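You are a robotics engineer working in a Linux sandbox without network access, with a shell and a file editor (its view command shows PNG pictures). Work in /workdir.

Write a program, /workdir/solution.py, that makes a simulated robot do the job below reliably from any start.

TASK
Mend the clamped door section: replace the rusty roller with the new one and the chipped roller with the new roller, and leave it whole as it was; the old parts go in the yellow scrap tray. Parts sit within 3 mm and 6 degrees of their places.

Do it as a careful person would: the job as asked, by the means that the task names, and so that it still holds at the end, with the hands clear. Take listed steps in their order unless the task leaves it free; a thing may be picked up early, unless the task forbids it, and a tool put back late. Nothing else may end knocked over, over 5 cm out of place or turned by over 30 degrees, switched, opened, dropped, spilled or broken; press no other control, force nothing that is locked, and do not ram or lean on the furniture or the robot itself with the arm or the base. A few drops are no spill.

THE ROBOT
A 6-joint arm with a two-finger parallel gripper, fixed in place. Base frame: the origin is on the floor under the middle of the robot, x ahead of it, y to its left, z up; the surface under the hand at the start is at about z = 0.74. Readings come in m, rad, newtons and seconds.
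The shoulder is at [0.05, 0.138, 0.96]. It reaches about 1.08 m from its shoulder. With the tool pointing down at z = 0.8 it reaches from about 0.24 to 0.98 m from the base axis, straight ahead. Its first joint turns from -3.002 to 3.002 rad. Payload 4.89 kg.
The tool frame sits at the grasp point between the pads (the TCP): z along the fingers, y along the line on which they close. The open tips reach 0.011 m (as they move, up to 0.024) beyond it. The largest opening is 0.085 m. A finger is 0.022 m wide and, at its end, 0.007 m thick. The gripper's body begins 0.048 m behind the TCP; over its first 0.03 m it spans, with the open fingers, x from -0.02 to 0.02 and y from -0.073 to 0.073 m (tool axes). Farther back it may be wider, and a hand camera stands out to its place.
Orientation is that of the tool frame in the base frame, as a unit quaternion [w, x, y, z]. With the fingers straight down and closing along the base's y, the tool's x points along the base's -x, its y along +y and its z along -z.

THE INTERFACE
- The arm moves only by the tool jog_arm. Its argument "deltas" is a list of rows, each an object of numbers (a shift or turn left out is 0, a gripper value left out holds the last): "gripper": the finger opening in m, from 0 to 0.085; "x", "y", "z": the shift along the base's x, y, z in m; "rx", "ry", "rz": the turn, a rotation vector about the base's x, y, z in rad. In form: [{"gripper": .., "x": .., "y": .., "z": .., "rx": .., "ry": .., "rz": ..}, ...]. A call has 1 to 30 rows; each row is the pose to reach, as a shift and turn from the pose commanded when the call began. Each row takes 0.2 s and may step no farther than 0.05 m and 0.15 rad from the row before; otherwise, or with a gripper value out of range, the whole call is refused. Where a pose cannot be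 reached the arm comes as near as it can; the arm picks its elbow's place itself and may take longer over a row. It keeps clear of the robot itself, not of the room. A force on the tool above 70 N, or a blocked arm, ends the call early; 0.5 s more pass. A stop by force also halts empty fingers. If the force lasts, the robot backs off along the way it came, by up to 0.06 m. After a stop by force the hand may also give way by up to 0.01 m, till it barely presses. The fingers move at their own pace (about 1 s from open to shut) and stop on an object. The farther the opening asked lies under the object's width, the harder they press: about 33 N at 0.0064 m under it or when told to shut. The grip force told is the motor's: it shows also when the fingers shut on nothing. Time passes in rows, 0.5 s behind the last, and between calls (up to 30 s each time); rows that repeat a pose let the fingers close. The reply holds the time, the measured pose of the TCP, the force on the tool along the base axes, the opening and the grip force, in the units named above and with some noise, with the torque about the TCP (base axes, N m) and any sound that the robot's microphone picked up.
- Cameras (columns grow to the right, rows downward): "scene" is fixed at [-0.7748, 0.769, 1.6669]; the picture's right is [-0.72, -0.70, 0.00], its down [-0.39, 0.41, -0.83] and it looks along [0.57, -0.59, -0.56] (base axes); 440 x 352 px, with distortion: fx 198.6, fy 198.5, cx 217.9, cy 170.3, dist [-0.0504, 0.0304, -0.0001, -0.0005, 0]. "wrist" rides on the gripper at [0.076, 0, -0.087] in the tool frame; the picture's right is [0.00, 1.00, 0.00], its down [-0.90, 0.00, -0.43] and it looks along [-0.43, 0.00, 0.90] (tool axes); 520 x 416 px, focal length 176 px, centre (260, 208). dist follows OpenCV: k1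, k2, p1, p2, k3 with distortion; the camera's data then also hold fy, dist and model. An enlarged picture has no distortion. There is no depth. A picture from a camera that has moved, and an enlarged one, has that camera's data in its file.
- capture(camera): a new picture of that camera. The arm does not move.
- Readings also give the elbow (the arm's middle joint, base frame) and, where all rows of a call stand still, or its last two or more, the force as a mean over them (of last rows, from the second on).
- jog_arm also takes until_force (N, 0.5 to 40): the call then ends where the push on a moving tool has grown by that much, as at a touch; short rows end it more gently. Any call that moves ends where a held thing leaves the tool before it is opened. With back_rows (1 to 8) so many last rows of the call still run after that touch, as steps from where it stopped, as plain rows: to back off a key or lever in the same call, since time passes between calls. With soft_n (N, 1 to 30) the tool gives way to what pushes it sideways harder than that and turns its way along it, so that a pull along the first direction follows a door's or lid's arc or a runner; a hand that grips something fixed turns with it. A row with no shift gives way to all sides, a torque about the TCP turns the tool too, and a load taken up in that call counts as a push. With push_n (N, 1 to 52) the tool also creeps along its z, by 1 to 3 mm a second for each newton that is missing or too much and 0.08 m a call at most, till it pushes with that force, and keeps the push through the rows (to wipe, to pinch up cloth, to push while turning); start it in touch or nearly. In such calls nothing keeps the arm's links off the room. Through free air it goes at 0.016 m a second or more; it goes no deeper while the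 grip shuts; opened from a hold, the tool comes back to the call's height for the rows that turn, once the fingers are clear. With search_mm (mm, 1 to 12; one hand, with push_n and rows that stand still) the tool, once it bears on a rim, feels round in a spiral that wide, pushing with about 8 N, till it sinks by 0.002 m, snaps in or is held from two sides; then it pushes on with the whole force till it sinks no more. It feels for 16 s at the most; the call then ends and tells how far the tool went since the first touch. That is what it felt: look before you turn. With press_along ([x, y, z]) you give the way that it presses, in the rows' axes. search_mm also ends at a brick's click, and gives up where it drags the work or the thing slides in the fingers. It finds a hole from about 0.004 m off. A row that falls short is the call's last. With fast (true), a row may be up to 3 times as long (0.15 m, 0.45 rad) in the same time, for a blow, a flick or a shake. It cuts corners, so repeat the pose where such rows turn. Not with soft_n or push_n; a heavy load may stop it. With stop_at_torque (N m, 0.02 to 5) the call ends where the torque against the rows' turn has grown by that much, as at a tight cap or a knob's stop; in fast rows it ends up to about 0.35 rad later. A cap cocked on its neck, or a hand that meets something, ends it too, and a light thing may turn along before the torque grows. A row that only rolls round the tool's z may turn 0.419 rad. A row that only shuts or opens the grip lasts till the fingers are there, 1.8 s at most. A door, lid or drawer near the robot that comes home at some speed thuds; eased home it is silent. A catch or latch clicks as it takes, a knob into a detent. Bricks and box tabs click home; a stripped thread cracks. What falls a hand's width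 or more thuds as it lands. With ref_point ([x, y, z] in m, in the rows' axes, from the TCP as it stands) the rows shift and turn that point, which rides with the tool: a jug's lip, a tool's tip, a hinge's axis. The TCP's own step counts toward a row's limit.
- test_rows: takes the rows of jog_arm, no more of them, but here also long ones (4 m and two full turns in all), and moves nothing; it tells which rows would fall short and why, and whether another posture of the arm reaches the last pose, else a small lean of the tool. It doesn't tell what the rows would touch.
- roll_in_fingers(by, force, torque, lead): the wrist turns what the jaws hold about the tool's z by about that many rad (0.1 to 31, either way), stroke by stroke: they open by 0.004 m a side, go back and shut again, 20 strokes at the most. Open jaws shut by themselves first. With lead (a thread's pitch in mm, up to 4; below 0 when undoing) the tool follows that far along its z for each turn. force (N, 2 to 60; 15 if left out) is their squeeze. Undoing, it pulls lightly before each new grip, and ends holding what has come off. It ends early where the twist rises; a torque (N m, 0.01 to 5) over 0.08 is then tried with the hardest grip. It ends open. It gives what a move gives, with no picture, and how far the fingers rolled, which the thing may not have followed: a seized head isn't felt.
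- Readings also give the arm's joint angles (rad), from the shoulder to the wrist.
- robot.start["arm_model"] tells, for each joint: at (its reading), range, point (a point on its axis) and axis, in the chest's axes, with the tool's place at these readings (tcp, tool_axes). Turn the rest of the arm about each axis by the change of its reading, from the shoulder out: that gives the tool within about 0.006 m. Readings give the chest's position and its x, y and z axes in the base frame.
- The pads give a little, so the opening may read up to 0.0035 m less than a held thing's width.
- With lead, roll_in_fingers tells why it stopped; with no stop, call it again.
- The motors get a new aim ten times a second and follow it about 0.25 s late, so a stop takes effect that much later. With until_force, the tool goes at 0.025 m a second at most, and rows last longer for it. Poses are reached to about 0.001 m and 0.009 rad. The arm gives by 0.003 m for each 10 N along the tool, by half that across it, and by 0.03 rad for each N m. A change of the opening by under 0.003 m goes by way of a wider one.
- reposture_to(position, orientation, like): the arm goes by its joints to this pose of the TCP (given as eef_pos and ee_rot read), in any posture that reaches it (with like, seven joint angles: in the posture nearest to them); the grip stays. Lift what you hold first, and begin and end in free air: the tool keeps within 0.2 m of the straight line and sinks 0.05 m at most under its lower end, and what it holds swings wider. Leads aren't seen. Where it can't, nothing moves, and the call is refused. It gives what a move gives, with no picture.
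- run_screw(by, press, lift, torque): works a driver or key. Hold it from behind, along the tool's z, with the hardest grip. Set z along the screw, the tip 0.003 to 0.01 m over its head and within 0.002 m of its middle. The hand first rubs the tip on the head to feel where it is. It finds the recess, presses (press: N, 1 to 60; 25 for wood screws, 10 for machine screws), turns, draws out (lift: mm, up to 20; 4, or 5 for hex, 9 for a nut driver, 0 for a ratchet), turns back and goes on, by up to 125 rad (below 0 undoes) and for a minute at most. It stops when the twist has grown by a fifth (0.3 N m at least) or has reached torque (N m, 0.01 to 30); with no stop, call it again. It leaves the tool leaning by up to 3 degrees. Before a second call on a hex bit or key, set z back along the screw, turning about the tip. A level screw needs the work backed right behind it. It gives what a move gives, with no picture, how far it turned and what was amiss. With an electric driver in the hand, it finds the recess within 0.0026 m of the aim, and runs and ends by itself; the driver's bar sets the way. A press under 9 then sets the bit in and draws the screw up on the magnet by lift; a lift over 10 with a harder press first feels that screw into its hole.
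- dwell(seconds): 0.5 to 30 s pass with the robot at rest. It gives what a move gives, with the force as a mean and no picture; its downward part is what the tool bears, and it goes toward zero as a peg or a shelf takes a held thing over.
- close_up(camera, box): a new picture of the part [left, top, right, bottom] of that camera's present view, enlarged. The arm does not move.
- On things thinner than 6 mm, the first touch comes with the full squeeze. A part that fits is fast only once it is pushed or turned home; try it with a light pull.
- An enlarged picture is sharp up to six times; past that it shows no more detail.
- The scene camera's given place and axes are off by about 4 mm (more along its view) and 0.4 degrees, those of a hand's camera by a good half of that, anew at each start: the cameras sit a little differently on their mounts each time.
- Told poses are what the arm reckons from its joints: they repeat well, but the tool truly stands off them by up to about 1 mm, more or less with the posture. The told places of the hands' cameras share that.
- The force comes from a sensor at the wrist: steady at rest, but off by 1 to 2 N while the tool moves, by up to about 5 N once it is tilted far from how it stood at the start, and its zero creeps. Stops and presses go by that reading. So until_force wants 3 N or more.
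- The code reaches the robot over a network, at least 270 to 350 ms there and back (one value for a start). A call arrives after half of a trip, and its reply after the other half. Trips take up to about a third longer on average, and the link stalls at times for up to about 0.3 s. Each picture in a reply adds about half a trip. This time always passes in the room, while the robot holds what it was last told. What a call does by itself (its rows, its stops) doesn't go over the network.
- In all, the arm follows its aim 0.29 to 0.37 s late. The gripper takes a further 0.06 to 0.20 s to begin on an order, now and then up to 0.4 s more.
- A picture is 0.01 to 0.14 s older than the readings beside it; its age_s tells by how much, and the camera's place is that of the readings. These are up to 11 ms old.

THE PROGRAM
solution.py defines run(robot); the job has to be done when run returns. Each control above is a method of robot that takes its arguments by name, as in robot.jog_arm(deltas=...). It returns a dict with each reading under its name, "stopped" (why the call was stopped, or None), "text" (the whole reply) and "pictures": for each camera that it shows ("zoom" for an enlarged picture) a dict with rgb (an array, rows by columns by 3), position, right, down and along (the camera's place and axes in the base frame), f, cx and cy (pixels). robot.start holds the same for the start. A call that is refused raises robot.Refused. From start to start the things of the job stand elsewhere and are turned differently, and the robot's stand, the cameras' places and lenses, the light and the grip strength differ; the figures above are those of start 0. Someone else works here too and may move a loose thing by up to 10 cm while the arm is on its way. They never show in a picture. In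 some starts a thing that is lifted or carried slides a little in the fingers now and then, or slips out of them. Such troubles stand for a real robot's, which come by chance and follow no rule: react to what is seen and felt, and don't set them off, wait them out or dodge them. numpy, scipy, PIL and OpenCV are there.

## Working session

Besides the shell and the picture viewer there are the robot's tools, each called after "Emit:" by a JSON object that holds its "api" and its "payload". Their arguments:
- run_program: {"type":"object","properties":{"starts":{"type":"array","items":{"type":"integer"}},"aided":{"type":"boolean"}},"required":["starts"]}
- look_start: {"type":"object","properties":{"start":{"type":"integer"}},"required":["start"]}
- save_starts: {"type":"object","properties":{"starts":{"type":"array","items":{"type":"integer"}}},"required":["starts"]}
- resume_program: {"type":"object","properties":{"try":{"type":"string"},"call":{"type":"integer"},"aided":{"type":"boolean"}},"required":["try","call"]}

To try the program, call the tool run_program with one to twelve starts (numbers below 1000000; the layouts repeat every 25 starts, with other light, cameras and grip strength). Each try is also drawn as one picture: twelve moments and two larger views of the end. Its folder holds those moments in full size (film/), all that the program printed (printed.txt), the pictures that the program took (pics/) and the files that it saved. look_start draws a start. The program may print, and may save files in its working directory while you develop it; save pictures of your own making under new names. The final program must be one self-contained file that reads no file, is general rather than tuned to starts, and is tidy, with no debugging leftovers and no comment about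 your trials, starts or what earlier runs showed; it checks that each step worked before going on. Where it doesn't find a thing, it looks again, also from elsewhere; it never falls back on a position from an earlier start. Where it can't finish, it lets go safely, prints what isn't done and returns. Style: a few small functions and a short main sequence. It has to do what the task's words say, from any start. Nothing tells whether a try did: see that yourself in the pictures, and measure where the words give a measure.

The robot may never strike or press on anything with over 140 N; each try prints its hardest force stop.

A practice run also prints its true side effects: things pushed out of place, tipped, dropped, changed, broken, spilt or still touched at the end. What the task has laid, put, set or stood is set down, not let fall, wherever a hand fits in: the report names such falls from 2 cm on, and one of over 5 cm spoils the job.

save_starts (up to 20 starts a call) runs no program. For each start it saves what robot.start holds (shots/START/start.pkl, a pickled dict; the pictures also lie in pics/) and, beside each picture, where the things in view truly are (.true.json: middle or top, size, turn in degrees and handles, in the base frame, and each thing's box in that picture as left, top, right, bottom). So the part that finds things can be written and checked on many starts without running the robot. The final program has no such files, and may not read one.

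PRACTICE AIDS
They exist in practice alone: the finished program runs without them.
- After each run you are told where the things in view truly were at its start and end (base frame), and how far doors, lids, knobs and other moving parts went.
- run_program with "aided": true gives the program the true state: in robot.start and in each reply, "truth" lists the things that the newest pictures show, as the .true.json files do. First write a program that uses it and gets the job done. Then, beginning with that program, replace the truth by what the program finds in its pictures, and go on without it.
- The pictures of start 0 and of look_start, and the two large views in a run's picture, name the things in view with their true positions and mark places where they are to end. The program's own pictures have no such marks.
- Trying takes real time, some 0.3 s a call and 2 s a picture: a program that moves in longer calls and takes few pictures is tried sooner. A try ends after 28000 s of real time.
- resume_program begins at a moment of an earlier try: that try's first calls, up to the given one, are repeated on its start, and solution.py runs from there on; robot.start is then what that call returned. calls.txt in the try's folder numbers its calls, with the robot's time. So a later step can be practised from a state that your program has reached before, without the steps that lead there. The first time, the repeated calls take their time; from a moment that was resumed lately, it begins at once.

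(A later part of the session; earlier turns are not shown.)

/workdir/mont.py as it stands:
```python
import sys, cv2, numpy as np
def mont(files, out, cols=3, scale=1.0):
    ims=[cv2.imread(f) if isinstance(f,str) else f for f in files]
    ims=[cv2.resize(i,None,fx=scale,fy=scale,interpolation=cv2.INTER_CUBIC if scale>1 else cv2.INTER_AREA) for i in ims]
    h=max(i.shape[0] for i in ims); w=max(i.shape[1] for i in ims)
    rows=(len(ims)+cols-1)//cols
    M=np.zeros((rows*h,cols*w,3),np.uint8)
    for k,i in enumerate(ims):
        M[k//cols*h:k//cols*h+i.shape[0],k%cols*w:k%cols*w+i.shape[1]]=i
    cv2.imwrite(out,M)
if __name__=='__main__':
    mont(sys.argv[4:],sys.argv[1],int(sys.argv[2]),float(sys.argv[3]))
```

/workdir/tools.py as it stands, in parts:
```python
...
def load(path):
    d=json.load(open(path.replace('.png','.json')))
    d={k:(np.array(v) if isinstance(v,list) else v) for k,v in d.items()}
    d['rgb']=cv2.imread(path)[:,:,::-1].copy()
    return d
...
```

Emit:
{"api": "run_program", "payload": {"starts": [100,101,102,103,104,105,106,107,108,110,111,112], "aided": true}}

```text
start 100: the program ran to its end; ended at 55 s after 31 calls; force stops 0; side effects: none; picture: runs/011_start100/film.png
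truly, at the start (base frame, m): new roller middle [0.463, 0.593, 0.749], turned -2.0 degrees; new roller middle [0.496, 0.736, 0.749], turned 108.0 degrees; cover strip middle [0.675, 0.506, 0.799], turned -45.0 degrees; rusty roller middle [0.551, 0.615, 0.777], turned -45.0 degrees; chipped roller middle [0.785, 0.381, 0.777], turned -45.0 degrees; yellow scrap tray top [0.966, 0.304, 0.744], turned -31.0 degrees; new roller wheel middle [0.463, 0.58, 0.749], turned to 0.0 degrees (shut 0.0, open 360.0); rusty roller wheel middle [0.542, 0.605, 0.777], turned to 0.0 degrees (shut 0.0, open 360.0)
truly, at the end (base frame, m): cover strip middle [0.675, 0.506, 0.799], turned -45.0 degrees; chipped roller middle [0.785, 0.381, 0.777], turned -45.0 degrees; yellow scrap tray top [0.966, 0.304, 0.744], turned -31.0 degrees; chipped roller wheel middle [0.775, 0.372, 0.777], turned to 0.0 degrees (shut 0.0, open 360.0); yellow scrap tray middle [0.966, 0.304, 0.755], turned -31.0 degrees; leaflet middle [0.744, 0.737, 0.875], turned -46.0 degrees; seal box middle [1.216, 0.467, 0.782], turned -49.0 degrees
truly, parts that move: new roller wheel turns from 0 (shut) to 360 (open) degrees: 0 at the start, 0 to 0 on the way, 0 at the end; rusty roller wheel turns from 0 (shut) to 360 (open) degrees: 0 at the start, 0 to 0 on the way, 0 at the end; chipped roller wheel turns from 0 (shut) to 360 (open) degrees: 0 at the start, 0 to 0 on the way, 0 at the end; new roller wheel turns from 0 (shut) to 360 (open) degrees: 0 at the start, 0 to 0 on the way, 0 at the end; new roller wheel turns from 0 (shut) to 360 (open) degrees: 0 at the start, 0 to 0 on the way, 0 at the end
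[6.000e-02 1.000e-04 9.599e-01] 0.13401068000000002 0.816988690320282 0.09996264999999994 0.2419
0.33 -0.18 [0.014, 0.585, 0.0, 1.096, 1.677, 1.566, -0.77] (np.float64(0.8537498965707597), np.float64(-0.7701503970398849)) None
0.33 0.12 [0.138, 1.033, 0.0, 0.415, 1.688, 1.395, -0.623] (np.float64(0.9788684777407146), np.float64(-0.6242133445210614)) None
0 0.12 [0.527, 0.817, 0.0, 0.777, 1.792, 1.525, -0.255] (np.float64(0.9261933231186077), np.float64(-0.2532330586699853)) None
-0.33 0.12 [0.93, 0.96, 0.0, 0.513, 1.674, 1.604, 0.141] (np.float64(0.9675133552602401), np.float64(0.14143147485403218)) None
-0.33 -0.18 [0.97, 0.4, 0.0, 1.374, 1.773, 1.564, 0.185] (np.float64(0.7729133313740397), np.float64(0.1848748846203598)) None
0 -0.18 [0.44, 0.293, 0.0, 1.524, 1.819, 1.569, -0.346] (np.float64(0.7245949783828286), np.float64(-0.3454137344228488)) None
[0.939, 0.78, 0.0, 1.183, 1.965, 1.573, 0.152] (np.float64(0.8303063430731612), np.float64(0.15067765612274078)) None
[0.937, 0.782, 0.0, 1.182, 1.963, 1.573, -1.342] (np.float64(0.8310315510693469), np.float64(-1.3437859223315678)) None
[0.937, 0.826, 0.0, 1.21, 2.033, 1.573, 1.649] (np.float64(0.8222501628240196), np.float64(1.6489149704630104)) None

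start 101: the program ran to its end; ended at 53 s after 31 calls; force stops 0; side effects: none; picture: runs/011_start101/film.png
truly, at the start (base frame, m): new roller middle [0.464, 0.772, 0.749], turned 149.0 degrees; new roller middle [0.564, 0.753, 0.749], turned -135.0 degrees; cover strip middle [0.64, 0.541, 0.799], turned -45.0 degrees; rusty roller middle [0.516, 0.65, 0.777], turned -45.0 degrees; chipped roller middle [0.749, 0.417, 0.777], turned -45.0 degrees; yellow scrap tray top [0.944, 0.396, 0.744], turned -50.0 degrees; rusty roller wheel middle [0.506, 0.641, 0.777], turned to 0.0 degrees (shut 0.0, open 360.0); chipped roller wheel middle [0.74, 0.407, 0.777], turned to 0.0 degrees (shut 0.0, open 360.0)
truly, at the end (base frame, m): new roller middle [0.464, 0.772, 0.749], turned 149.0 degrees; new roller middle [0.564, 0.753, 0.749], turned -135.0 degrees; cover strip middle [0.64, 0.541, 0.799], turned -45.0 degrees; rusty roller middle [0.516, 0.65, 0.777], turned -45.0 degrees; chipped roller middle [0.749, 0.417, 0.777], turned -45.0 degrees; yellow scrap tray top [0.944, 0.396, 0.744], turned -50.0 degrees; chipped roller wheel middle [0.74, 0.407, 0.777], turned to 0.0 degrees (shut 0.0, open 360.0); yellow scrap tray middle [0.944, 0.396, 0.755], turned -50.0 degrees; leaflet middle [0.817, 0.766, 0.875], turned -51.0 degrees; seal box middle [1.181, 0.502, 0.782], turned -49.0 degrees
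truly, parts that move: rusty roller wheel turns from 0 (shut) to 360 (open) degrees: 0 at the start, 0 to 0 on the way, 0 at the end; chipped roller wheel turns from 0 (shut) to 360 (open) degrees: 0 at the start, 0 to 0 on the way, 0 at the end; new roller wheel turns from 0 (shut) to 360 (open) degrees: 0 at the start, 0 to 0 on the way, 0 at the end; new roller wheel turns from 0 (shut) to 360 (open) degrees: 0 at the start, 0 to 0 on the way, 0 at the end; new roller wheel turns from 0 (shut) to 360 (open) degrees: 0 at the start, 0 to 0 on the way, 0 at the end
[0.06   0.     0.9599] 0.13396796 0.8170133978592748 0.10006766 0.24180000000000001
0.33 -0.18 [0.065, 0.515, 0.0, 1.204, 1.716, 1.567, -0.717] (np.float64(0.8240820118242851), np.float64(-0.7157583714050186)) None
0.33 0.12 [0.187, 0.922, 0.0, 0.63, 1.803, 1.407, -0.581] (np.float64(0.9507572740281253), np.float64(-0.5815115480225309)) None
0 0.12 [0.585, 0.813, 0.0, 0.784, 1.794, 1.534, -0.199] (np.float64(0.9246615028731412), np.float64(-0.19844541733001736)) None
-0.33 0.12 [0.986, 1.047, 0.0, 0.346, 1.592, 1.607, 0.195] (np.float64(0.9847988482890072), np.float64(0.19551936642070322)) None
-0.33 -0.18 [1.045, 0.449, 0.0, 1.304, 1.752, 1.571, 0.265] (np.float64(0.7953239630194727), np.float64(0.26424199623271744)) None
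0 -0.18 [0.52, 0.283, 0.0, 1.534, 1.817, 1.571, -0.262] (np.float64(0.7197310813667275), np.float64(-0.2631412336502283)) None
[1.002, 0.827, 0.0, 1.098, 1.92, 1.573, 0.215] (np.float64(0.8534245742765366), np.float64(0.21394511009397899)) None
[1.0, 0.826, 0.0, 1.1, 1.922, 1.571, -1.286] (np.float64(0.8531409620040127), np.float64(-1.2856767520190668)) None
[1.0, 0.866, 0.0, 1.133, 1.995, 1.573, 1.714] (np.float64(0.8439748512799725), np.float64(1.7134977555049027)) None

start 102: the program ran to its end; ended at 56 s after 31 calls; force stops 0; side effects: none; picture: runs/011_start102/film.png
truly, at the start (base frame, m): new roller middle [0.708, 0.649, 0.749], turned 87.0 degrees; new roller middle [0.555, 0.708, 0.749], turned -154.0 degrees; cover strip middle [0.711, 0.4, 0.799], turned -45.0 degrees; rusty roller middle [0.587, 0.509, 0.777], turned -45.0 degrees; chipped roller middle [0.82, 0.275, 0.777], turned -45.0 degrees; yellow scrap tray top [0.905, 0.134, 0.744], turned -73.0 degrees
truly, at the end (base frame, m): new roller middle [0.708, 0.649, 0.749], turned 87.0 degrees; new roller middle [0.555, 0.708, 0.749], turned -154.0 degrees; cover strip middle [0.711, 0.4, 0.799], turned -45.0 degrees; rusty roller middle [0.587, 0.509, 0.777], turned -45.0 degrees; chipped roller middle [0.82, 0.275, 0.777], turned -45.0 degrees; yellow scrap tray top [0.905, 0.134, 0.744], turned -73.0 degrees; chipped roller wheel middle [0.81, 0.266, 0.777], turned to 0.0 degrees (shut 0.0, open 360.0); yellow scrap tray middle [0.905, 0.134, 0.755], turned -73.0 degrees; leaflet middle [0.943, 0.635, 0.875], turned -46.0 degrees; new roller wheel middle [0.721, 0.648, 0.749], turned to 0.0 degrees (shut 0.0, open 360.0); seal box middle [1.252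, 0.361, 0.782], turned -49.0 degrees
truly, parts that move: chipped roller wheel turns from 0 (shut) to 360 (open) degrees: 0 at the start, 0 to 0 on the way, 0 at the end; rusty roller wheel turns from 0 (shut) to 360 (open) degrees: 0 at the start, 0 to 0 on the way, 0 at the end; new roller wheel turns from 0 (shut) to 360 (open) degrees: 0 at the start, 0 to 0 on the way, 0 at the end; new roller wheel turns from 0 (shut) to 360 (open) degrees: 0 at the start, 0 to 0 on the way, 0 at the end; new roller wheel turns from 0 (shut) to 360 (open) degrees: 0 at the start, 0 to 0 on the way, 0 at the end
[0.06 0.   0.96] 0.13403445 0.8169397425750462 0.10002259999999996 0.242
0.33 -0.18 [-0.127, 0.648, 0.0, 0.993, 1.637, 1.567, -0.918] (np.float64(0.8799806012403749), np.float64(-0.917722856871145)) None
0.33 0.12 [-0.031, 0.902, 0.0, 0.719, 1.904, 1.283, -0.771] (np.float64(0.9358302836419917), np.float64(-0.7712438777414989)) None
0 0.12 [0.408, 0.888, 0.0, 0.6, 1.58, 1.538, -0.375] (np.float64(0.955639821837877), np.float64(-0.3743266656282066)) None
-0.33 0.12 [0.808, 0.867, 0.0, 0.639, 1.604, 1.576, 0.023] (np.float64(0.9498061613699323), np.float64(0.02299014002157283)) None
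-0.33 -0.18 [0.817, 0.208, 0.0, 1.634, 1.85, 1.567, 0.031] (np.float64(0.6854109679374031), np.float64(0.030213830471315987)) None
0 -0.18 [0.251, 0.229, 0.0, 1.607, 1.838, 1.571, -0.536] (np.float64(0.6951534479517061), np.float64(-0.5355621566924413)) None
[0.806, 0.618, 0.0, 1.473, 2.089, 1.571, 0.019] (np.float64(0.7415933592724387), np.float64(0.019684703699975697)) None
[0.803, 0.618, 0.0, 1.471, 2.087, 1.569, -1.478] (np.float64(0.7411416485726808), np.float64(-1.4782228459851194)) None
[0.806, 0.668, 0.0, 1.503, 2.168, 1.571, 1.515] (np.float64(0.7308445638595951), np.float64(1.515345790246383)) None

start 103: the program ran to its end; ended at 57 s after 31 calls; force stops 0; side effects: none; picture: runs/011_start103/film.png
truly, at the start (base frame, m): new roller middle [0.537, 0.772, 0.749], turned -79.0 degrees; new roller middle [0.436, 0.483, 0.749], turned 179.0 degrees; cover strip middle [0.605, 0.576, 0.799], turned -45.0 degrees; rusty roller middle [0.48, 0.686, 0.777], turned -45.0 degrees; yellow scrap tray top [0.763, 0.297, 0.744], turned -17.0 degrees
truly, at the end (base frame, m): new roller middle [0.537, 0.772, 0.749], turned -79.0 degrees; new roller middle [0.436, 0.483, 0.749], turned 179.0 degrees; cover strip middle [0.605, 0.576, 0.799], turned -45.0 degrees; rusty roller middle [0.48, 0.686, 0.777], turned -45.0 degrees; chipped roller middle [0.714, 0.452, 0.777], turned -45.0 degrees; yellow scrap tray top [0.763, 0.297, 0.744], turned -17.0 degrees; chipped roller wheel middle [0.704, 0.443, 0.777], turned to 0.0 degrees (shut 0.0, open 360.0); yellow scrap tray middle [0.763, 0.297, 0.755], turned -17.0 degrees; new roller wheel middle [0.436, 0.496, 0.749], turned to 0.0 degrees (shut 0.0, open 360.0); leaflet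 middle [0.824, 0.809, 0.875], turned -52.0 degrees; new roller wheel middle [0.523, 0.77, 0.749], turned to 0.0 degrees (shut 0.0, open 360.0); seal box middle [1.146, 0.537, 0.782], turned -49.0 degrees
truly, parts that move: chipped roller wheel turns from 0 (shut) to 360 (open) degrees: 0 at the start, 0 to 0 on the way, 0 at the end; rusty roller wheel turns from 0 (shut) to 360 (open) degrees: 0 at the start, 0 to 0 on the way, 0 at the end; new roller wheel turns from 0 (shut) to 360 (open) degrees: 0 at the start, 0 to 0 on the way, 0 at the end; new roller wheel turns from 0 (shut) to 360 (open) degrees: 0 at the start, 0 to 0 on the way, 0 at the end; new roller wheel turns from 0 (shut) to 360 (open) degrees: 0 at the start, 0 to 0 on the way, 0 at the end
[6.000e-02 2.000e-04 9.602e-01] 0.13402213999999996 0.8170125161906623 0.10009460000000002 0.24219999999999997
0.33 -0.18 [0.12, 0.457, 0.0, 1.292, 1.742, 1.566, -0.665] (np.float64(0.7990568249872287), np.float64(-0.6655148254487183)) None
0.33 0.12 [0.237, 0.85, 0.0, 0.763, 1.871, 1.424, -0.527] (np.float64(0.9279794525905275), np.float64(-0.5272941690943759)) None
0 0.12 [0.646, 0.808, 0.0, 0.794, 1.805, 1.545, -0.138] (np.float64(0.922080366107981), np.float64(-0.1353971333337489)) None
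-0.33 0.12 [1.058, 0.918, 0.0, 0.649, 1.857, 1.648, 0.258] (np.float64(0.9472538854016155), np.float64(0.25793751900757106)) None
-0.33 -0.18 [1.115, 0.504, 0.0, 1.22, 1.724, 1.571, 0.332] (np.float64(0.8198053803125425), np.float64(0.3320958207353674)) None
0 -0.18 [0.6, 0.283, 0.0, 1.534, 1.817, 1.569, -0.183] (np.float64(0.7196665001229827), np.float64(-0.18394400078481682)) None
[1.061, 0.874, 0.0, 1.007, 1.881, 1.571, 0.278] (np.float64(0.8754183520251233), np.float64(0.27770474066525347)) None
[1.061, 0.876, 0.0, 1.004, 1.878, 1.571, -1.23] (np.float64(0.8769142201026361), np.float64(-1.231884426589811)) None
[1.059, 0.916, 0.0, 1.038, 1.951, 1.564, 1.775] (np.float64(0.868048664255361), np.float64(1.7726357170184044)) None

start 104: the program ran to its end; ended at 57 s after 31 calls; force stops 0; side effects: none; picture: runs/011_start104/film.png
truly, at the start (base frame, m): new roller middle [0.307, 0.488, 0.749], turned 160.0 degrees; new roller middle [0.582, 0.343, 0.749], turned 106.0 degrees; cover strip middle [0.605, 0.506, 0.799], turned -45.0 degrees; rusty roller middle [0.48, 0.615, 0.777], turned -45.0 degrees; chipped roller middle [0.714, 0.381, 0.777], turned -45.0 degrees; yellow scrap tray top [0.802, 0.268, 0.744], turned -50.0 degrees; rusty roller wheel middle [0.471, 0.605, 0.777], turned to 0.0 degrees (shut 0.0, open 360.0)
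truly, at the end (base frame, m): new roller middle [0.307, 0.488, 0.749], turned 160.0 degrees; new roller middle [0.582, 0.343, 0.749], turned 106.0 degrees; cover strip middle [0.605, 0.506, 0.799], turned -45.0 degrees; chipped roller middle [0.714, 0.381, 0.777], turned -45.0 degrees; yellow scrap tray top [0.802, 0.268, 0.744], turned -50.0 degrees; chipped roller wheel middle [0.704, 0.372, 0.777], turned to 0.0 degrees (shut 0.0, open 360.0); yellow scrap tray middle [0.802, 0.268, 0.755], turned -50.0 degrees; new roller wheel middle [0.595, 0.346, 0.749], turned to 0.0 degrees (shut 0.0, open 360.0); leaflet middle [0.795, 0.746, 0.875], turned -39.0 degrees; seal box middle [1.146, 0.467, 0.782], turned -49.0 degrees
truly, parts that move: rusty roller wheel turns from 0 (shut) to 360 (open) degrees: 0 at the start, 0 to 0 on the way, 0 at the end; chipped roller wheel turns from 0 (shut) to 360 (open) degrees: 0 at the start, 0 to 0 on the way, 0 at the end; new roller wheel turns from 0 (shut) to 360 (open) degrees: 0 at the start, 0 to 0 on the way, 0 at the end; new roller wheel turns from 0 (shut) to 360 (open) degrees: 0 at the start, 0 to 0 on the way, 0 at the end; new roller wheel turns from 0 (shut) to 360 (open) degrees: 0 at the start, 0 to 0 on the way, 0 at the end
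[6.0e-02 1.0e-04 9.6e-01] 0.13401541 0.81695190934137 0.10004134855236292 0.2421636310727379
0.33 -0.18 [0.016, 0.408, 0.0, 1.363, 1.775, 1.567, -0.771] (np.float64(0.7770407825952955), np.float64(-0.7705990387292304)) None
0.33 0.12 [0.187, 0.925, 0.0, 0.569, 1.656, 1.463, -0.59] (np.float64(0.9593269229616442), np.float64(-0.5880972744434946)) None
0 0.12 [0.585, 0.81, 0.0, 0.747, 1.66, 1.548, -0.201] (np.float64(0.9314494913870903), np.float64(-0.1991546779050401)) None
-0.33 0.12 [0.998, 0.845, 0.0, 0.726, 1.759, 1.611, 0.208] (np.float64(0.9353745067924382), np.float64(0.20727065356093416)) None
-0.33 -0.18 [1.068, 0.34, 0.0, 1.461, 1.808, 1.573, 0.279] (np.float64(0.7450252995825477), np.float64(0.28116902678012423)) None
0 -0.18 [0.497, 0.169, 0.0, 1.676, 1.84, 1.574, -0.291] (np.float64(0.6693750193999023), np.float64(-0.2916533863185455)) None
[1.016, 0.717, 0.0, 1.299, 2.018, 1.569, 0.234] (np.float64(0.7971322994822936), np.float64(0.2358239834570586)) None
[1.016, 0.716, 0.0, 1.299, 2.012, 1.573, -1.274] (np.float64(0.7971999794639224), np.float64(-1.2756234276791192)) None
[1.014, 0.763, 0.0, 1.332, 2.094, 1.571, 1.73] (np.float64(0.7863361882975431), np.float64(1.7295808141433993)) None

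start 105: the program ran to its end; ended at 53 s after 31 calls; force stops 0; side effects: none; picture: runs/011_start105/film.png
truly, at the start (base frame, m): new roller middle [0.375, 0.719, 0.749], turned -152.0 degrees; new roller middle [0.495, 0.712, 0.749], turned 150.0 degrees; cover strip middle [0.605, 0.435, 0.799], turned -45.0 degrees; rusty roller middle [0.48, 0.544, 0.777], turned -45.0 degrees; chipped roller middle [0.714, 0.311, 0.777], turned -45.0 degrees; yellow scrap tray top [0.899, 0.233, 0.744], turned -6.0 degrees
truly, at the end (base frame, m): new roller middle [0.375, 0.719, 0.749], turned -152.0 degrees; new roller middle [0.495, 0.712, 0.749], turned 150.0 degrees; cover strip middle [0.605, 0.435, 0.799], turned -45.0 degrees; rusty roller middle [0.48, 0.544, 0.777], turned -45.0 degrees; chipped roller middle [0.714, 0.311, 0.777], turned -45.0 degrees; yellow scrap tray top [0.899, 0.233, 0.744], turned -6.0 degrees; chipped roller wheel middle [0.704, 0.301, 0.777], turned to 0.0 degrees (shut 0.0, open 360.0); yellow scrap tray middle [0.899, 0.233, 0.755], turned -6.0 degrees; leaflet middle [0.747, 0.577, 0.875], turned -36.0 degrees; seal box middle [1.146, 0.396, 0.782], turned -49.0 degrees
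truly, parts that move: chipped roller wheel turns from 0 (shut) to 360 (open) degrees: 0 at the start, 0 to 0 on the way, 0 at the end; new roller wheel turns from 0 (shut) to 360 (open) degrees: 0 at the start, 0 to 0 on the way, 0 at the end; new roller wheel turns from 0 (shut) to 360 (open) degrees: 0 at the start, 0 to 0 on the way, 0 at the end; rusty roller wheel turns from 0 (shut) to 360 (open) degrees: 0 at the start, 0 to 0 on the way, 0 at the end; new roller wheel turns from 0 (shut) to 360 (open) degrees: 0 at the start, 0 to 0 on the way, 0 at the end
[0.06   0.     0.9599] 0.13405488000000002 0.8170336782446763 0.09984862050713754 0.24207819810900957
0.33 -0.18 [-0.091, 0.387, 0.0, 1.393, 1.775, 1.574, -0.873] (np.float64(0.7681694299678754), np.float64(-0.8721205625321999)) None
0.33 0.12 [0.099, 0.836, 0.0, 0.731, 1.723, 1.443, -0.672] (np.float64(0.9344833374033965), np.float64(-0.6707834608212848)) None
0 0.12 [0.524, 0.827, 0.0, 0.682, 1.517, 1.569, -0.264] (np.float64(0.9429314576406415), np.float64(-0.2636045477123089)) None
-0.33 0.12 [0.929, 0.998, 0.0, 0.363, 1.36, 1.571, 0.141] (np.float64(0.9836537407500118), np.float64(0.14144116850738908)) None
-0.33 -0.18 [1.005, 0.185, 0.0, 1.658, 1.843, 1.571, 0.218] (np.float64(0.676520673097779), np.float64(0.21705280473973215)) None
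0 -0.18 [0.374, 0.061, 0.0, 1.799, 1.861, 1.573, -0.412] (np.float64(0.6223718672504621), np.float64(-0.41348645713009846)) None
[0.96, 0.576, 0.0, 1.545, 2.122, 1.569, 0.182] (np.float64(0.7172474698279824), np.float64(0.18200478240770693)) None
[0.958, 0.574, 0.0, 1.545, 2.121, 1.569, -1.328] (np.float64(0.71740196716545), np.float64(-1.3279822810366597)) None
[0.956, 0.628, 0.0, 1.574, 2.203, 1.567, 1.67] (np.float64(0.7073212058597869), np.float64(1.6701774374541594)) None

start 106: the program ran to its end; ended at 55 s after 31 calls; force stops 0; side effects: none; picture: runs/011_start106/film.png
truly, at the start (base frame, m): new roller middle [0.382, 0.431, 0.749], turned 9.0 degrees; new roller middle [0.676, 0.607, 0.749], turned 110.0 degrees; cover strip middle [0.604, 0.506, 0.799], turned -45.0 degrees; rusty roller middle [0.48, 0.615, 0.777], turned -45.0 degrees; chipped roller middle [0.714, 0.382, 0.777], turned -45.0 degrees; yellow scrap tray top [0.864, 0.315, 0.744], turned -45.0 degrees; chipped roller wheel middle [0.704, 0.372, 0.777], turned to 0.0 degrees (shut 0.0, open 360.0)
truly, at the end (base frame, m): new roller middle [0.382, 0.431, 0.749], turned 9.0 degrees; new roller middle [0.676, 0.607, 0.749], turned 110.0 degrees; cover strip middle [0.604, 0.506, 0.799], turned -45.0 degrees; rusty roller middle [0.48, 0.615, 0.777], turned -45.0 degrees; chipped roller middle [0.714, 0.382, 0.777], turned -45.0 degrees; yellow scrap tray top [0.864, 0.315, 0.744], turned -45.0 degrees; chipped roller wheel middle [0.704, 0.372, 0.777], turned to 0.0 degrees (shut 0.0, open 360.0); yellow scrap tray middle [0.864, 0.315, 0.755], turned -45.0 degrees; new roller wheel middle [0.689, 0.611, 0.749], turned to 0.0 degrees (shut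 0.0, open 360.0); leaflet middle [0.812, 0.685, 0.875], turned -46.0 degrees; seal box middle [1.145, 0.467, 0.782], turned -49.0 degrees
truly, parts that move: chipped roller wheel turns from 0 (shut) to 360 (open) degrees: 0 at the start, 0 to 0 on the way, 0 at the end; rusty roller wheel turns from 0 (shut) to 360 (open) degrees: 0 at the start, 0 to 0 on the way, 0 at the end; new roller wheel turns from 0 (shut) to 360 (open) degrees: 0 at the start, 0 to 0 on the way, 0 at the end; new roller wheel turns from 0 (shut) to 360 (open) degrees: 0 at the start, 0 to 0 on the way, 0 at the end; new roller wheel turns from 0 (shut) to 360 (open) degrees: 0 at the start, 0 to 0 on the way, 0 at the end
[ 5.990e-02 -2.000e-04  9.599e-01] 0.13404104 0.8171052351988373 0.10003839999999999 0.2419
0.33 -0.18 [0.017, 0.405, 0.0, 1.37, 1.778, 1.571, -0.771] (np.float64(0.7747697889248142), np.float64(-0.7701432196442519)) None
0.33 0.12 [0.187, 0.925, 0.0, 0.569, 1.656, 1.461, -0.59] (np.float64(0.9597624100182277), np.float64(-0.5906402513800162)) None
0 0.12 [0.585, 0.808, 0.0, 0.749, 1.658, 1.548, -0.195] (np.float64(0.9310535860605927), np.float64(-0.19580245961260043)) None
-0.33 0.12 [1.0, 0.84, 0.0, 0.735, 1.768, 1.614, 0.213] (np.float64(0.9336851821797714), np.float64(0.21265575653365154)) None
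-0.33 -0.18 [1.068, 0.339, 0.0, 1.463, 1.808, 1.573, 0.286] (np.float64(0.7452216784744539), np.float64(0.2846165704155747)) None
0 -0.18 [0.497, 0.166, 0.0, 1.682, 1.847, 1.569, -0.286] (np.float64(0.667405062305993), np.float64(-0.2873958806027113)) None
[1.016, 0.717, 0.0, 1.299, 2.012, 1.571, 0.227] (np.float64(0.7976054642186129), np.float64(0.22604955143056074)) None
[1.018, 0.716, 0.0, 1.299, 2.012, 1.574, -1.264] (np.float64(0.7976009848661019), np.float64(-1.2639823789585578)) None
[1.018, 0.764, 0.0, 1.328, 2.089, 1.576, 1.728] (np.float64(0.7885952605542619), np.float64(1.728880194581455)) None

start 107: the program ran to its end; ended at 56 s after 31 calls; force stops 0; side effects: none; picture: runs/011_start107/film.png
truly, at the start (base frame, m): new roller middle [0.637, 0.699, 0.749], turned 26.0 degrees; new roller middle [0.573, 0.448, 0.749], turned -21.0 degrees; cover strip middle [0.746, 0.435, 0.799], turned -45.0 degrees; rusty roller middle [0.622, 0.544, 0.777], turned -45.0 degrees; chipped roller middle [0.855, 0.311, 0.777], turned -45.0 degrees; yellow scrap tray top [0.964, 0.204, 0.744], turned -54.0 degrees
truly, at the end (base frame, m): new roller middle [0.637, 0.699, 0.749], turned 26.0 degrees; new roller middle [0.573, 0.448, 0.749], turned -21.0 degrees; cover strip middle [0.746, 0.435, 0.799], turned -45.0 degrees; chipped roller middle [0.855, 0.311, 0.777], turned -45.0 degrees; yellow scrap tray top [0.964, 0.204, 0.744], turned -54.0 degrees; chipped roller wheel middle [0.846, 0.301, 0.777], turned to 0.0 degrees (shut 0.0, open 360.0); yellow scrap tray middle [0.964, 0.204, 0.755], turned -54.0 degrees; leaflet middle [0.961, 0.618, 0.875], turned -46.0 degrees; seal box middle [1.287, 0.396, 0.782],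 turned -49.0 degrees
truly, parts that move: chipped roller wheel turns from 0 (shut) to 360 (open) degrees: 0 at the start, 0 to 0 on the way, 0 at the end; rusty roller wheel turns from 0 (shut) to 360 (open) degrees: 0 at the start, 0 to 0 on the way, 0 at the end; new roller wheel turns from 0 (shut) to 360 (open) degrees: 0 at the start, 0 to 0 on the way, 0 at the end; new roller wheel turns from 0 (shut) to 360 (open) degrees: 0 at the start, 0 to 0 on the way, 0 at the end; new roller wheel turns from 0 (shut) to 360 (open) degrees: 0 at the start, 0 to 0 on the way, 0 at the end
[ 5.990e-02 -1.000e-04  9.599e-01] 0.13397325999999998 0.8170117115575442 0.09997962000000003 0.24209999999999998
0.33 -0.18 [-0.077, 0.756, 0.0, 0.808, 1.564, 1.567, -0.871] (np.float64(0.9201289813782632), np.float64(-0.8713764485919571)) None
0.33 0.12 [0.012, 1.093, 0.0, 0.356, 1.744, 1.299, -0.73] (np.float64(0.984166271974809), np.float64(-0.7289553802460867)) None
0 0.12 [0.407, 0.876, 0.0, 0.668, 1.735, 1.499, -0.368] (np.float64(0.9448230356519558), np.float64(-0.36974773548051953)) None
-0.33 0.12 [0.806, 0.864, 0.0, 0.693, 1.751, 1.573, 0.026] (np.float64(0.9409818081564845), np.float64(0.025072447509555427)) None
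-0.33 -0.18 [0.817, 0.325, 0.0, 1.48, 1.808, 1.574, 0.03] (np.float64(0.7394176532081679), np.float64(0.028843360890626182)) None
0 -0.18 [0.29, 0.339, 0.0, 1.461, 1.801, 1.567, -0.499] (np.float64(0.7452843101665626), np.float64(-0.49791794779585946)) None
[0.803, 0.721, 0.0, 1.29, 2.012, 1.569, 0.023] (np.float64(0.7998018335421219), np.float64(0.024309513114952365)) None
[0.805, 0.724, 0.0, 1.283, 2.002, 1.574, -1.482] (np.float64(0.8019147661535955), np.float64(-1.4814691389108188)) None
[0.803, 0.766, 0.0, 1.319, 2.08, 1.566, 1.518] (np.float64(0.7903203792848115), np.float64(1.5171511912737254)) None

start 108: the program ran to its end; ended at 55 s after 31 calls; force stops 0; side effects: none; picture: runs/011_start108/film.png
truly, at the start (base frame, m): new roller middle [0.665, 0.73, 0.749], turned 86.0 degrees; new roller middle [0.479, 0.479, 0.749], turned -166.0 degrees; cover strip middle [0.675, 0.506, 0.799], turned -45.0 degrees; rusty roller middle [0.551, 0.615, 0.777], turned -45.0 degrees; chipped roller middle [0.785, 0.381, 0.777], turned -45.0 degrees; yellow scrap tray top [0.998, 0.353, 0.744], turned -34.0 degrees
truly, at the end (base frame, m): new roller middle [0.665, 0.73, 0.749], turned 86.0 degrees; new roller middle [0.479, 0.479, 0.749], turned -166.0 degrees; cover strip middle [0.675, 0.506, 0.799], turned -45.0 degrees; chipped roller middle [0.785, 0.381, 0.777], turned -45.0 degrees; yellow scrap tray top [0.998, 0.353, 0.744], turned -34.0 degrees; chipped roller wheel middle [0.775, 0.372, 0.777], turned to 0.0 degrees (shut 0.0, open 360.0); yellow scrap tray middle [0.998, 0.353, 0.755], turned -34.0 degrees; leaflet middle [0.879, 0.733, 0.875], turned -42.0 degrees; new roller wheel middle [0.678, 0.729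, 0.749], turned to 0.0 degrees (shut 0.0, open 360.0); seal box middle [1.216, 0.467, 0.782], turned -49.0 degrees
truly, parts that move: chipped roller wheel turns from 0 (shut) to 360 (open) degrees: 0 at the start, 0 to 0 on the way, 0 at the end; rusty roller wheel turns from 0 (shut) to 360 (open) degrees: 0 at the start, 0 to 0 on the way, 0 at the end; new roller wheel turns from 0 (shut) to 360 (open) degrees: 0 at the start, 0 to 0 on the way, 0 at the end
[0.0599 0.     0.9599] 0.13397189999999998 0.8169640227389581 0.09994943208243086 0.24192690282336057
0.33 -0.18 [0.014, 0.586, 0.0, 1.093, 1.672, 1.567, -0.768] (np.float64(0.8547979439781709), np.float64(-0.7676941600524908)) None
0.33 0.12 [0.138, 1.025, 0.0, 0.435, 1.703, 1.393, -0.63] (np.float64(0.9763826939227621), np.float64(-0.6295643834606298)) None
0 0.12 [0.524, 0.819, 0.0, 0.773, 1.789, 1.518, -0.257] (np.float64(0.9263432888731481), np.float64(-0.2569352047605695)) None
-0.33 0.12 [0.929, 0.972, 0.0, 0.489, 1.651, 1.599, 0.141] (np.float64(0.9705481609147573), np.float64(0.1412333003627852)) None
-0.33 -0.18 [0.974, 0.396, 0.0, 1.382, 1.784, 1.571, 0.19] (np.float64(0.7711409354469655), np.float64(0.18828684312703395)) None
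0 -0.18 [0.442, 0.295, 0.0, 1.517, 1.806, 1.574, -0.335] (np.float64(0.7269778370515287), np.float64(-0.336022949779702)) None
[0.939, 0.784, 0.0, 1.18, 1.962, 1.573, 0.154] (np.float64(0.8319694698704077), np.float64(0.15322749666641752)) None
[0.935, 0.78, 0.0, 1.185, 1.97, 1.566, -1.354] (np.float64(0.830364184368191), np.float64(-1.3556023201510692)) None
[0.937, 0.822, 0.0, 1.215, 2.037, 1.573, 1.651] (np.float64(0.8212360911222462), np.float64(1.6526636409025157)) None

start 110: the program ran to its end; ended at 54 s after 31 calls; force stops 0; side effects: none; picture: runs/011_start110/film.png
truly, at the start (base frame, m): new roller middle [0.457, 0.899, 0.749], turned -75.0 degrees; new roller middle [0.556, 0.735, 0.749], turned 123.0 degrees; cover strip middle [0.605, 0.576, 0.799], turned -45.0 degrees; rusty roller middle [0.48, 0.686, 0.777], turned -45.0 degrees; chipped roller middle [0.714, 0.452, 0.777], turned -45.0 degrees; yellow scrap tray top [0.848, 0.319, 0.744], turned -40.0 degrees
truly, at the end (base frame, m): new roller middle [0.457, 0.899, 0.749], turned -75.0 degrees; new roller middle [0.556, 0.735, 0.749], turned 123.0 degrees; cover strip middle [0.605, 0.576, 0.799], turned -45.0 degrees; chipped roller middle [0.714, 0.452, 0.777], turned -45.0 degrees; yellow scrap tray top [0.848, 0.319, 0.744], turned -40.0 degrees; chipped roller wheel middle [0.704, 0.443, 0.777], turned to 0.0 degrees (shut 0.0, open 360.0); yellow scrap tray middle [0.848, 0.319, 0.755], turned -40.0 degrees; leaflet middle [0.847, 0.767, 0.875], turned -51.0 degrees; new roller wheel middle [0.568, 0.742, 0.749], turned to 0.0 degrees (shut 0.0, open 360.0); seal box middle [1.146, 0.537, 0.782], turned -49.0 degrees
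truly, parts that move: chipped roller wheel turns from 0 (shut) to 360 (open) degrees: 0 at the start, 0 to 0 on the way, 0 at the end; rusty roller wheel turns from 0 (shut) to 360 (open) degrees: 0 at the start, 0 to 0 on the way, 0 at the end; new roller wheel turns from 0 (shut) to 360 (open) degrees: 0 at the start, 0 to 0 on the way, 0 at the end; new roller wheel turns from 0 (shut) to 360 (open) degrees: 0 at the start, 0 to 0 on the way, 0 at the end; new roller wheel turns from 0 (shut) to 360 (open) degrees: 0 at the start, 0 to 0 on the way, 0 at the end
[0.06 0.   0.96] 0.13397195999999997 0.8170930133198226 0.1000097534604931 0.24218013263973454
0.33 -0.18 [0.12, 0.452, 0.0, 1.299, 1.754, 1.564, -0.665] (np.float64(0.7965779659864052), np.float64(-0.6653294573176652)) None
0.33 0.12 [0.237, 0.852, 0.0, 0.759, 1.866, 1.421, -0.532] (np.float64(0.9291625837062055), np.float64(-0.5325128636412408)) None
0 0.12 [0.646, 0.808, 0.0, 0.794, 1.803, 1.543, -0.138] (np.float64(0.9220462326810677), np.float64(-0.13769855120606306)) None
-0.33 0.12 [1.059, 0.918, 0.0, 0.648, 1.855, 1.651, 0.267] (np.float64(0.9481165565248659), np.float64(0.2667340626643002)) None
-0.33 -0.18 [1.115, 0.508, 0.0, 1.215, 1.721, 1.571, 0.33] (np.float64(0.8211977612835756), np.float64(0.32894549001132056)) None
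0 -0.18 [0.6, 0.281, 0.0, 1.538, 1.819, 1.571, -0.183] (np.float64(0.7191396995559658), np.float64(-0.1853148314308127)) None
[1.063, 0.878, 0.0, 1.004, 1.878, 1.573, 0.278] (np.float64(0.8766187419266631), np.float64(0.2771621407598095)) None
[1.061, 0.876, 0.0, 1.004, 1.881, 1.569, -1.223] (np.float64(0.8773951410644895), np.float64(-1.2231824788449883)) None
[1.061, 0.913, 0.0, 1.042, 1.953, 1.571, 1.775] (np.float64(0.8675693602422656), np.float64(1.7745237574567287)) None

start 111: the program ran to its end; ended at 54 s after 31 calls; force stops 0; side effects: none; picture: runs/011_start111/film.png
truly, at the start (base frame, m): new roller middle [0.716, -0.117, 0.749], turned 15.0 degrees; new roller middle [0.823, -0.049, 0.749], turned 77.0 degrees; cover strip middle [0.585, -0.32, 0.799], turned -90.0 degrees; rusty roller middle [0.574, -0.155, 0.777], turned -90.0 degrees; chipped roller middle [0.574, -0.485, 0.777], turned -90.0 degrees; yellow scrap tray top [0.515, -0.673, 0.744], turned -115.0 degrees; chipped roller wheel middle [0.561, -0.485, 0.777], turned to 0.0 degrees (shut 0.0, open 360.0); rusty roller wheel middle [0.561, -0.155, 0.777], turned to 0.0 degrees (shut 0.0, open 360.0)
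truly, at the end (base frame, m): new roller middle [0.716, -0.117, 0.749], turned 15.0 degrees; new roller middle [0.823, -0.049, 0.749], turned 77.0 degrees; cover strip middle [0.585, -0.32, 0.799], turned -90.0 degrees; rusty roller middle [0.574, -0.155, 0.777], turned -90.0 degrees; chipped roller middle [0.574, -0.485, 0.777], turned -90.0 degrees; yellow scrap tray top [0.515, -0.673, 0.744], turned -115.0 degrees; chipped roller wheel middle [0.561, -0.485, 0.777], turned to 0.0 degrees (shut 0.0, open 360.0); yellow scrap tray middle [0.515, -0.673, 0.755], turned -115.0 degrees; leaflet middle [0.886, -0.402, 0.875], turned -84.0 degrees; new roller wheel middle [0.719, -0.13, 0.749], turned to 0.0 degrees (shut 0.0, open 360.0); seal box middle [0.94, -0.73, 0.782], turned -94.0 degrees
truly, parts that move: chipped roller wheel turns from 0 (shut) to 360 (open) degrees: 0 at the start, 0 to 0 on the way, 0 at the end; rusty roller wheel turns from 0 (shut) to 360 (open) degrees: 0 at the start, 0 to 0 on the way, 0 at the end; new roller wheel turns from 0 (shut) to 360 (open) degrees: 0 at the start, 0 to 0 on the way, 0 at the end; new roller wheel turns from 0 (shut) to 360 (open) degrees: 0 at the start, 0 to 0 on the way, 0 at the end; new roller wheel turns from 0 (shut) to 360 (open) degrees: 0 at the start, 0 to 0 on the way, 0 at the end
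[6.01e-02 1.00e-04 9.60e-01] 0.13395581999999995 0.817001696721376 0.10012796999999998 0.24180000000000001
0.33 -0.18 [-1.267, 0.585, 0.0, 1.093, 1.674, 1.571, -1.269] (np.float64(0.8548573061229595), np.float64(-1.2687399919776103)) None
0.33 0.12 [-1.033, 0.953, 0.0, 0.503, 1.559, 1.403, -1.025] (np.float64(0.9683174872985352), np.float64(-1.0250228313183296)) None
0 0.12 [-0.649, 0.538, 0.0, 1.168, 1.709, 1.571, -0.642] (np.float64(0.8339526869846658), np.float64(-0.6426630437384165)) None
-0.33 0.12 [-0.195, 0.356, 0.0, 1.438, 1.796, 1.569, -0.195] (np.float64(0.7524421563871895), np.float64(-0.19669072777373273)) None
-0.33 -0.18 [-0.368, -0.396, 0.0, 2.173, 1.772, 1.571, -0.37] (np.float64(0.46719560390773), np.float64(-0.371066103983763)) None
0 -0.18 [-1.035, -0.054, 0.0, 1.915, 1.855, 1.574, -1.037] (np.float64(0.5765127870513674), np.float64(-1.0372045583443645)) None
[-0.281, 0.138, 0.0, 2.189, 2.332, 1.571, -0.281] (np.float64(0.4593300136305798), np.float64(-0.2808595740642387)) None
[-0.284, 0.141, 0.0, 2.185, 2.325, 1.566, -1.777] (np.float64(0.4616926632591061), np.float64(-1.7772048147322235)) None
[-0.284, 0.227, 0.0, 2.224, 2.45, 1.566, 1.208] (np.float64(0.44361617628933925), np.float64(1.2082463247708843)) None

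start 112: the program ran to its end; ended at 57 s after 31 calls; force stops 0; side effects: none; picture: runs/011_start112/film.png
truly, at the start (base frame, m): new roller middle [0.586, 0.736, 0.749], turned -12.0 degrees; new roller middle [0.478, 0.523, 0.749], turned -8.0 degrees; cover strip middle [0.64, 0.541, 0.799], turned -45.0 degrees; rusty roller middle [0.516, 0.65, 0.777], turned -45.0 degrees; chipped roller middle [0.749, 0.417, 0.777], turned -45.0 degrees; yellow scrap tray top [0.861, 0.331, 0.744], turned -41.0 degrees; side plate middle [0.191, 0.906, 0.751], turned -45.0 degrees; plate rest middle [0.191, 0.906, 0.745], turned -45.0 degrees; end block middle [0.325, 0.885, 0.752], turned -42.0 degrees; rusty roller wheel middle [0.506, 0.641, 0.777], turned to 0.0 degrees (shut 0.0, open 360.0); spacer ring middle [0.278, 0.921, 0.744], turned -45.0 degrees
truly, at the end (base frame, m): new roller middle [0.586, 0.736, 0.749], turned -12.0 degrees; new roller middle [0.478, 0.523, 0.749], turned -8.0 degrees; cover strip middle [0.64, 0.541, 0.799], turned -45.0 degrees; chipped roller middle [0.749, 0.417, 0.777], turned -45.0 degrees; yellow scrap tray top [0.861, 0.331, 0.744], turned -41.0 degrees; chipped roller wheel middle [0.739, 0.408, 0.777], turned to 0.0 degrees (shut 0.0, open 360.0); yellow scrap tray middle [0.861, 0.331, 0.755], turned -41.0 degrees; new roller wheel middle [0.476, 0.51, 0.749], turned to 0.0 degrees (shut 0.0, open 360.0); leaflet middle [0.797, 0.768, 0.875], turned -39.0 degrees; new roller wheel middle [0.583, 0.723, 0.749], turned to 0.0 degrees (shut 0.0, open 360.0); seal box middle [1.181, 0.503, 0.782], turned -49.0 degrees
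truly, parts that move: rusty roller wheel turns from 0 (shut) to 360 (open) degrees: 0 at the start, 0 to 0 on the way, 0 at the end; chipped roller wheel turns from 0 (shut) to 360 (open) degrees: 0 at the start, 0 to 0 on the way, 0 at the end; new roller wheel turns from 0 (shut) to 360 (open) degrees: 0 at the start, 0 to 0 on the way, 0 at the end; new roller wheel turns from 0 (shut) to 360 (open) degrees: 0 at the start, 0 to 0 on the way, 0 at the end; new roller wheel turns from 0 (shut) to 360 (open) degrees: 0 at the start, 0 to 0 on the way, 0 at the end
[6.0e-02 1.0e-04 9.6e-01] 0.13396779 0.816979397003712 0.10010072999999998 0.242
0.33 -0.18 [0.066, 0.511, 0.0, 1.211, 1.724, 1.569, -0.719] (np.float64(0.8220847498485264), np.float64(-0.719942693507652)) None
0.33 0.12 [0.187, 0.927, 0.0, 0.618, 1.794, 1.41, -0.579] (np.float64(0.9526834073246936), np.float64(-0.5792603506196624)) None
0 0.12 [0.585, 0.812, 0.0, 0.789, 1.798, 1.534, -0.194] (np.float64(0.9232244181209066), np.float64(-0.19432386133746476)) None
-0.33 0.12 [0.986, 1.056, 0.0, 0.326, 1.576, 1.606, 0.194] (np.float64(0.9865032879840218), np.float64(0.19335574872024192)) None
-0.33 -0.18 [1.047, 0.447, 0.0, 1.307, 1.758, 1.576, 0.264] (np.float64(0.794351873780037), np.float64(0.2635366410278009)) None
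0 -0.18 [0.518, 0.283, 0.0, 1.538, 1.819, 1.569, -0.267] (np.float64(0.7189975760874344), np.float64(-0.2674606587248223)) None
[1.002, 0.827, 0.0, 1.1, 1.927, 1.569, 0.216] (np.float64(0.8527487750687679), np.float64(0.21518006057284406)) None
[1.002, 0.822, 0.0, 1.107, 1.93, 1.573, -1.281] (np.float64(0.8508648207452779), np.float64(-1.2815935587183276)) None
[1.002, 0.866, 0.0, 1.134, 1.998, 1.573, 1.712] (np.float64(0.8433803322323211), np.float64(1.7112958093089725)) None
```

```bash
cd /workdir; ls runs/011_start100; cat > dat.py <<'E'
import pickle,glob,re
DATA={int(re.search(r'start(\d+)',f).group(1)):pickle.load(open(f,'rb')) for f in sorted(glob.glob('/workdir/runs/01[01]_start*/data.pkl'))}
E
python3 - <<'E'
from dat import *
from mont import mont
ims=[]
for s in (100,106,109,111):
    d=DATA[s]
    ims+=[p['rgb'][:,:,::-1] for p in [d['sweep'],d['tiles'][1],d['tiles'][2],d['tiles'][3],d['rollers'][0][1],d['rollers'][1][1]]]
mont(ims,'v/m.png',6,0.6)
E
```

```text
calls.txt
data.pkl
film
film.png
pics
printed.txt
solution.py
```

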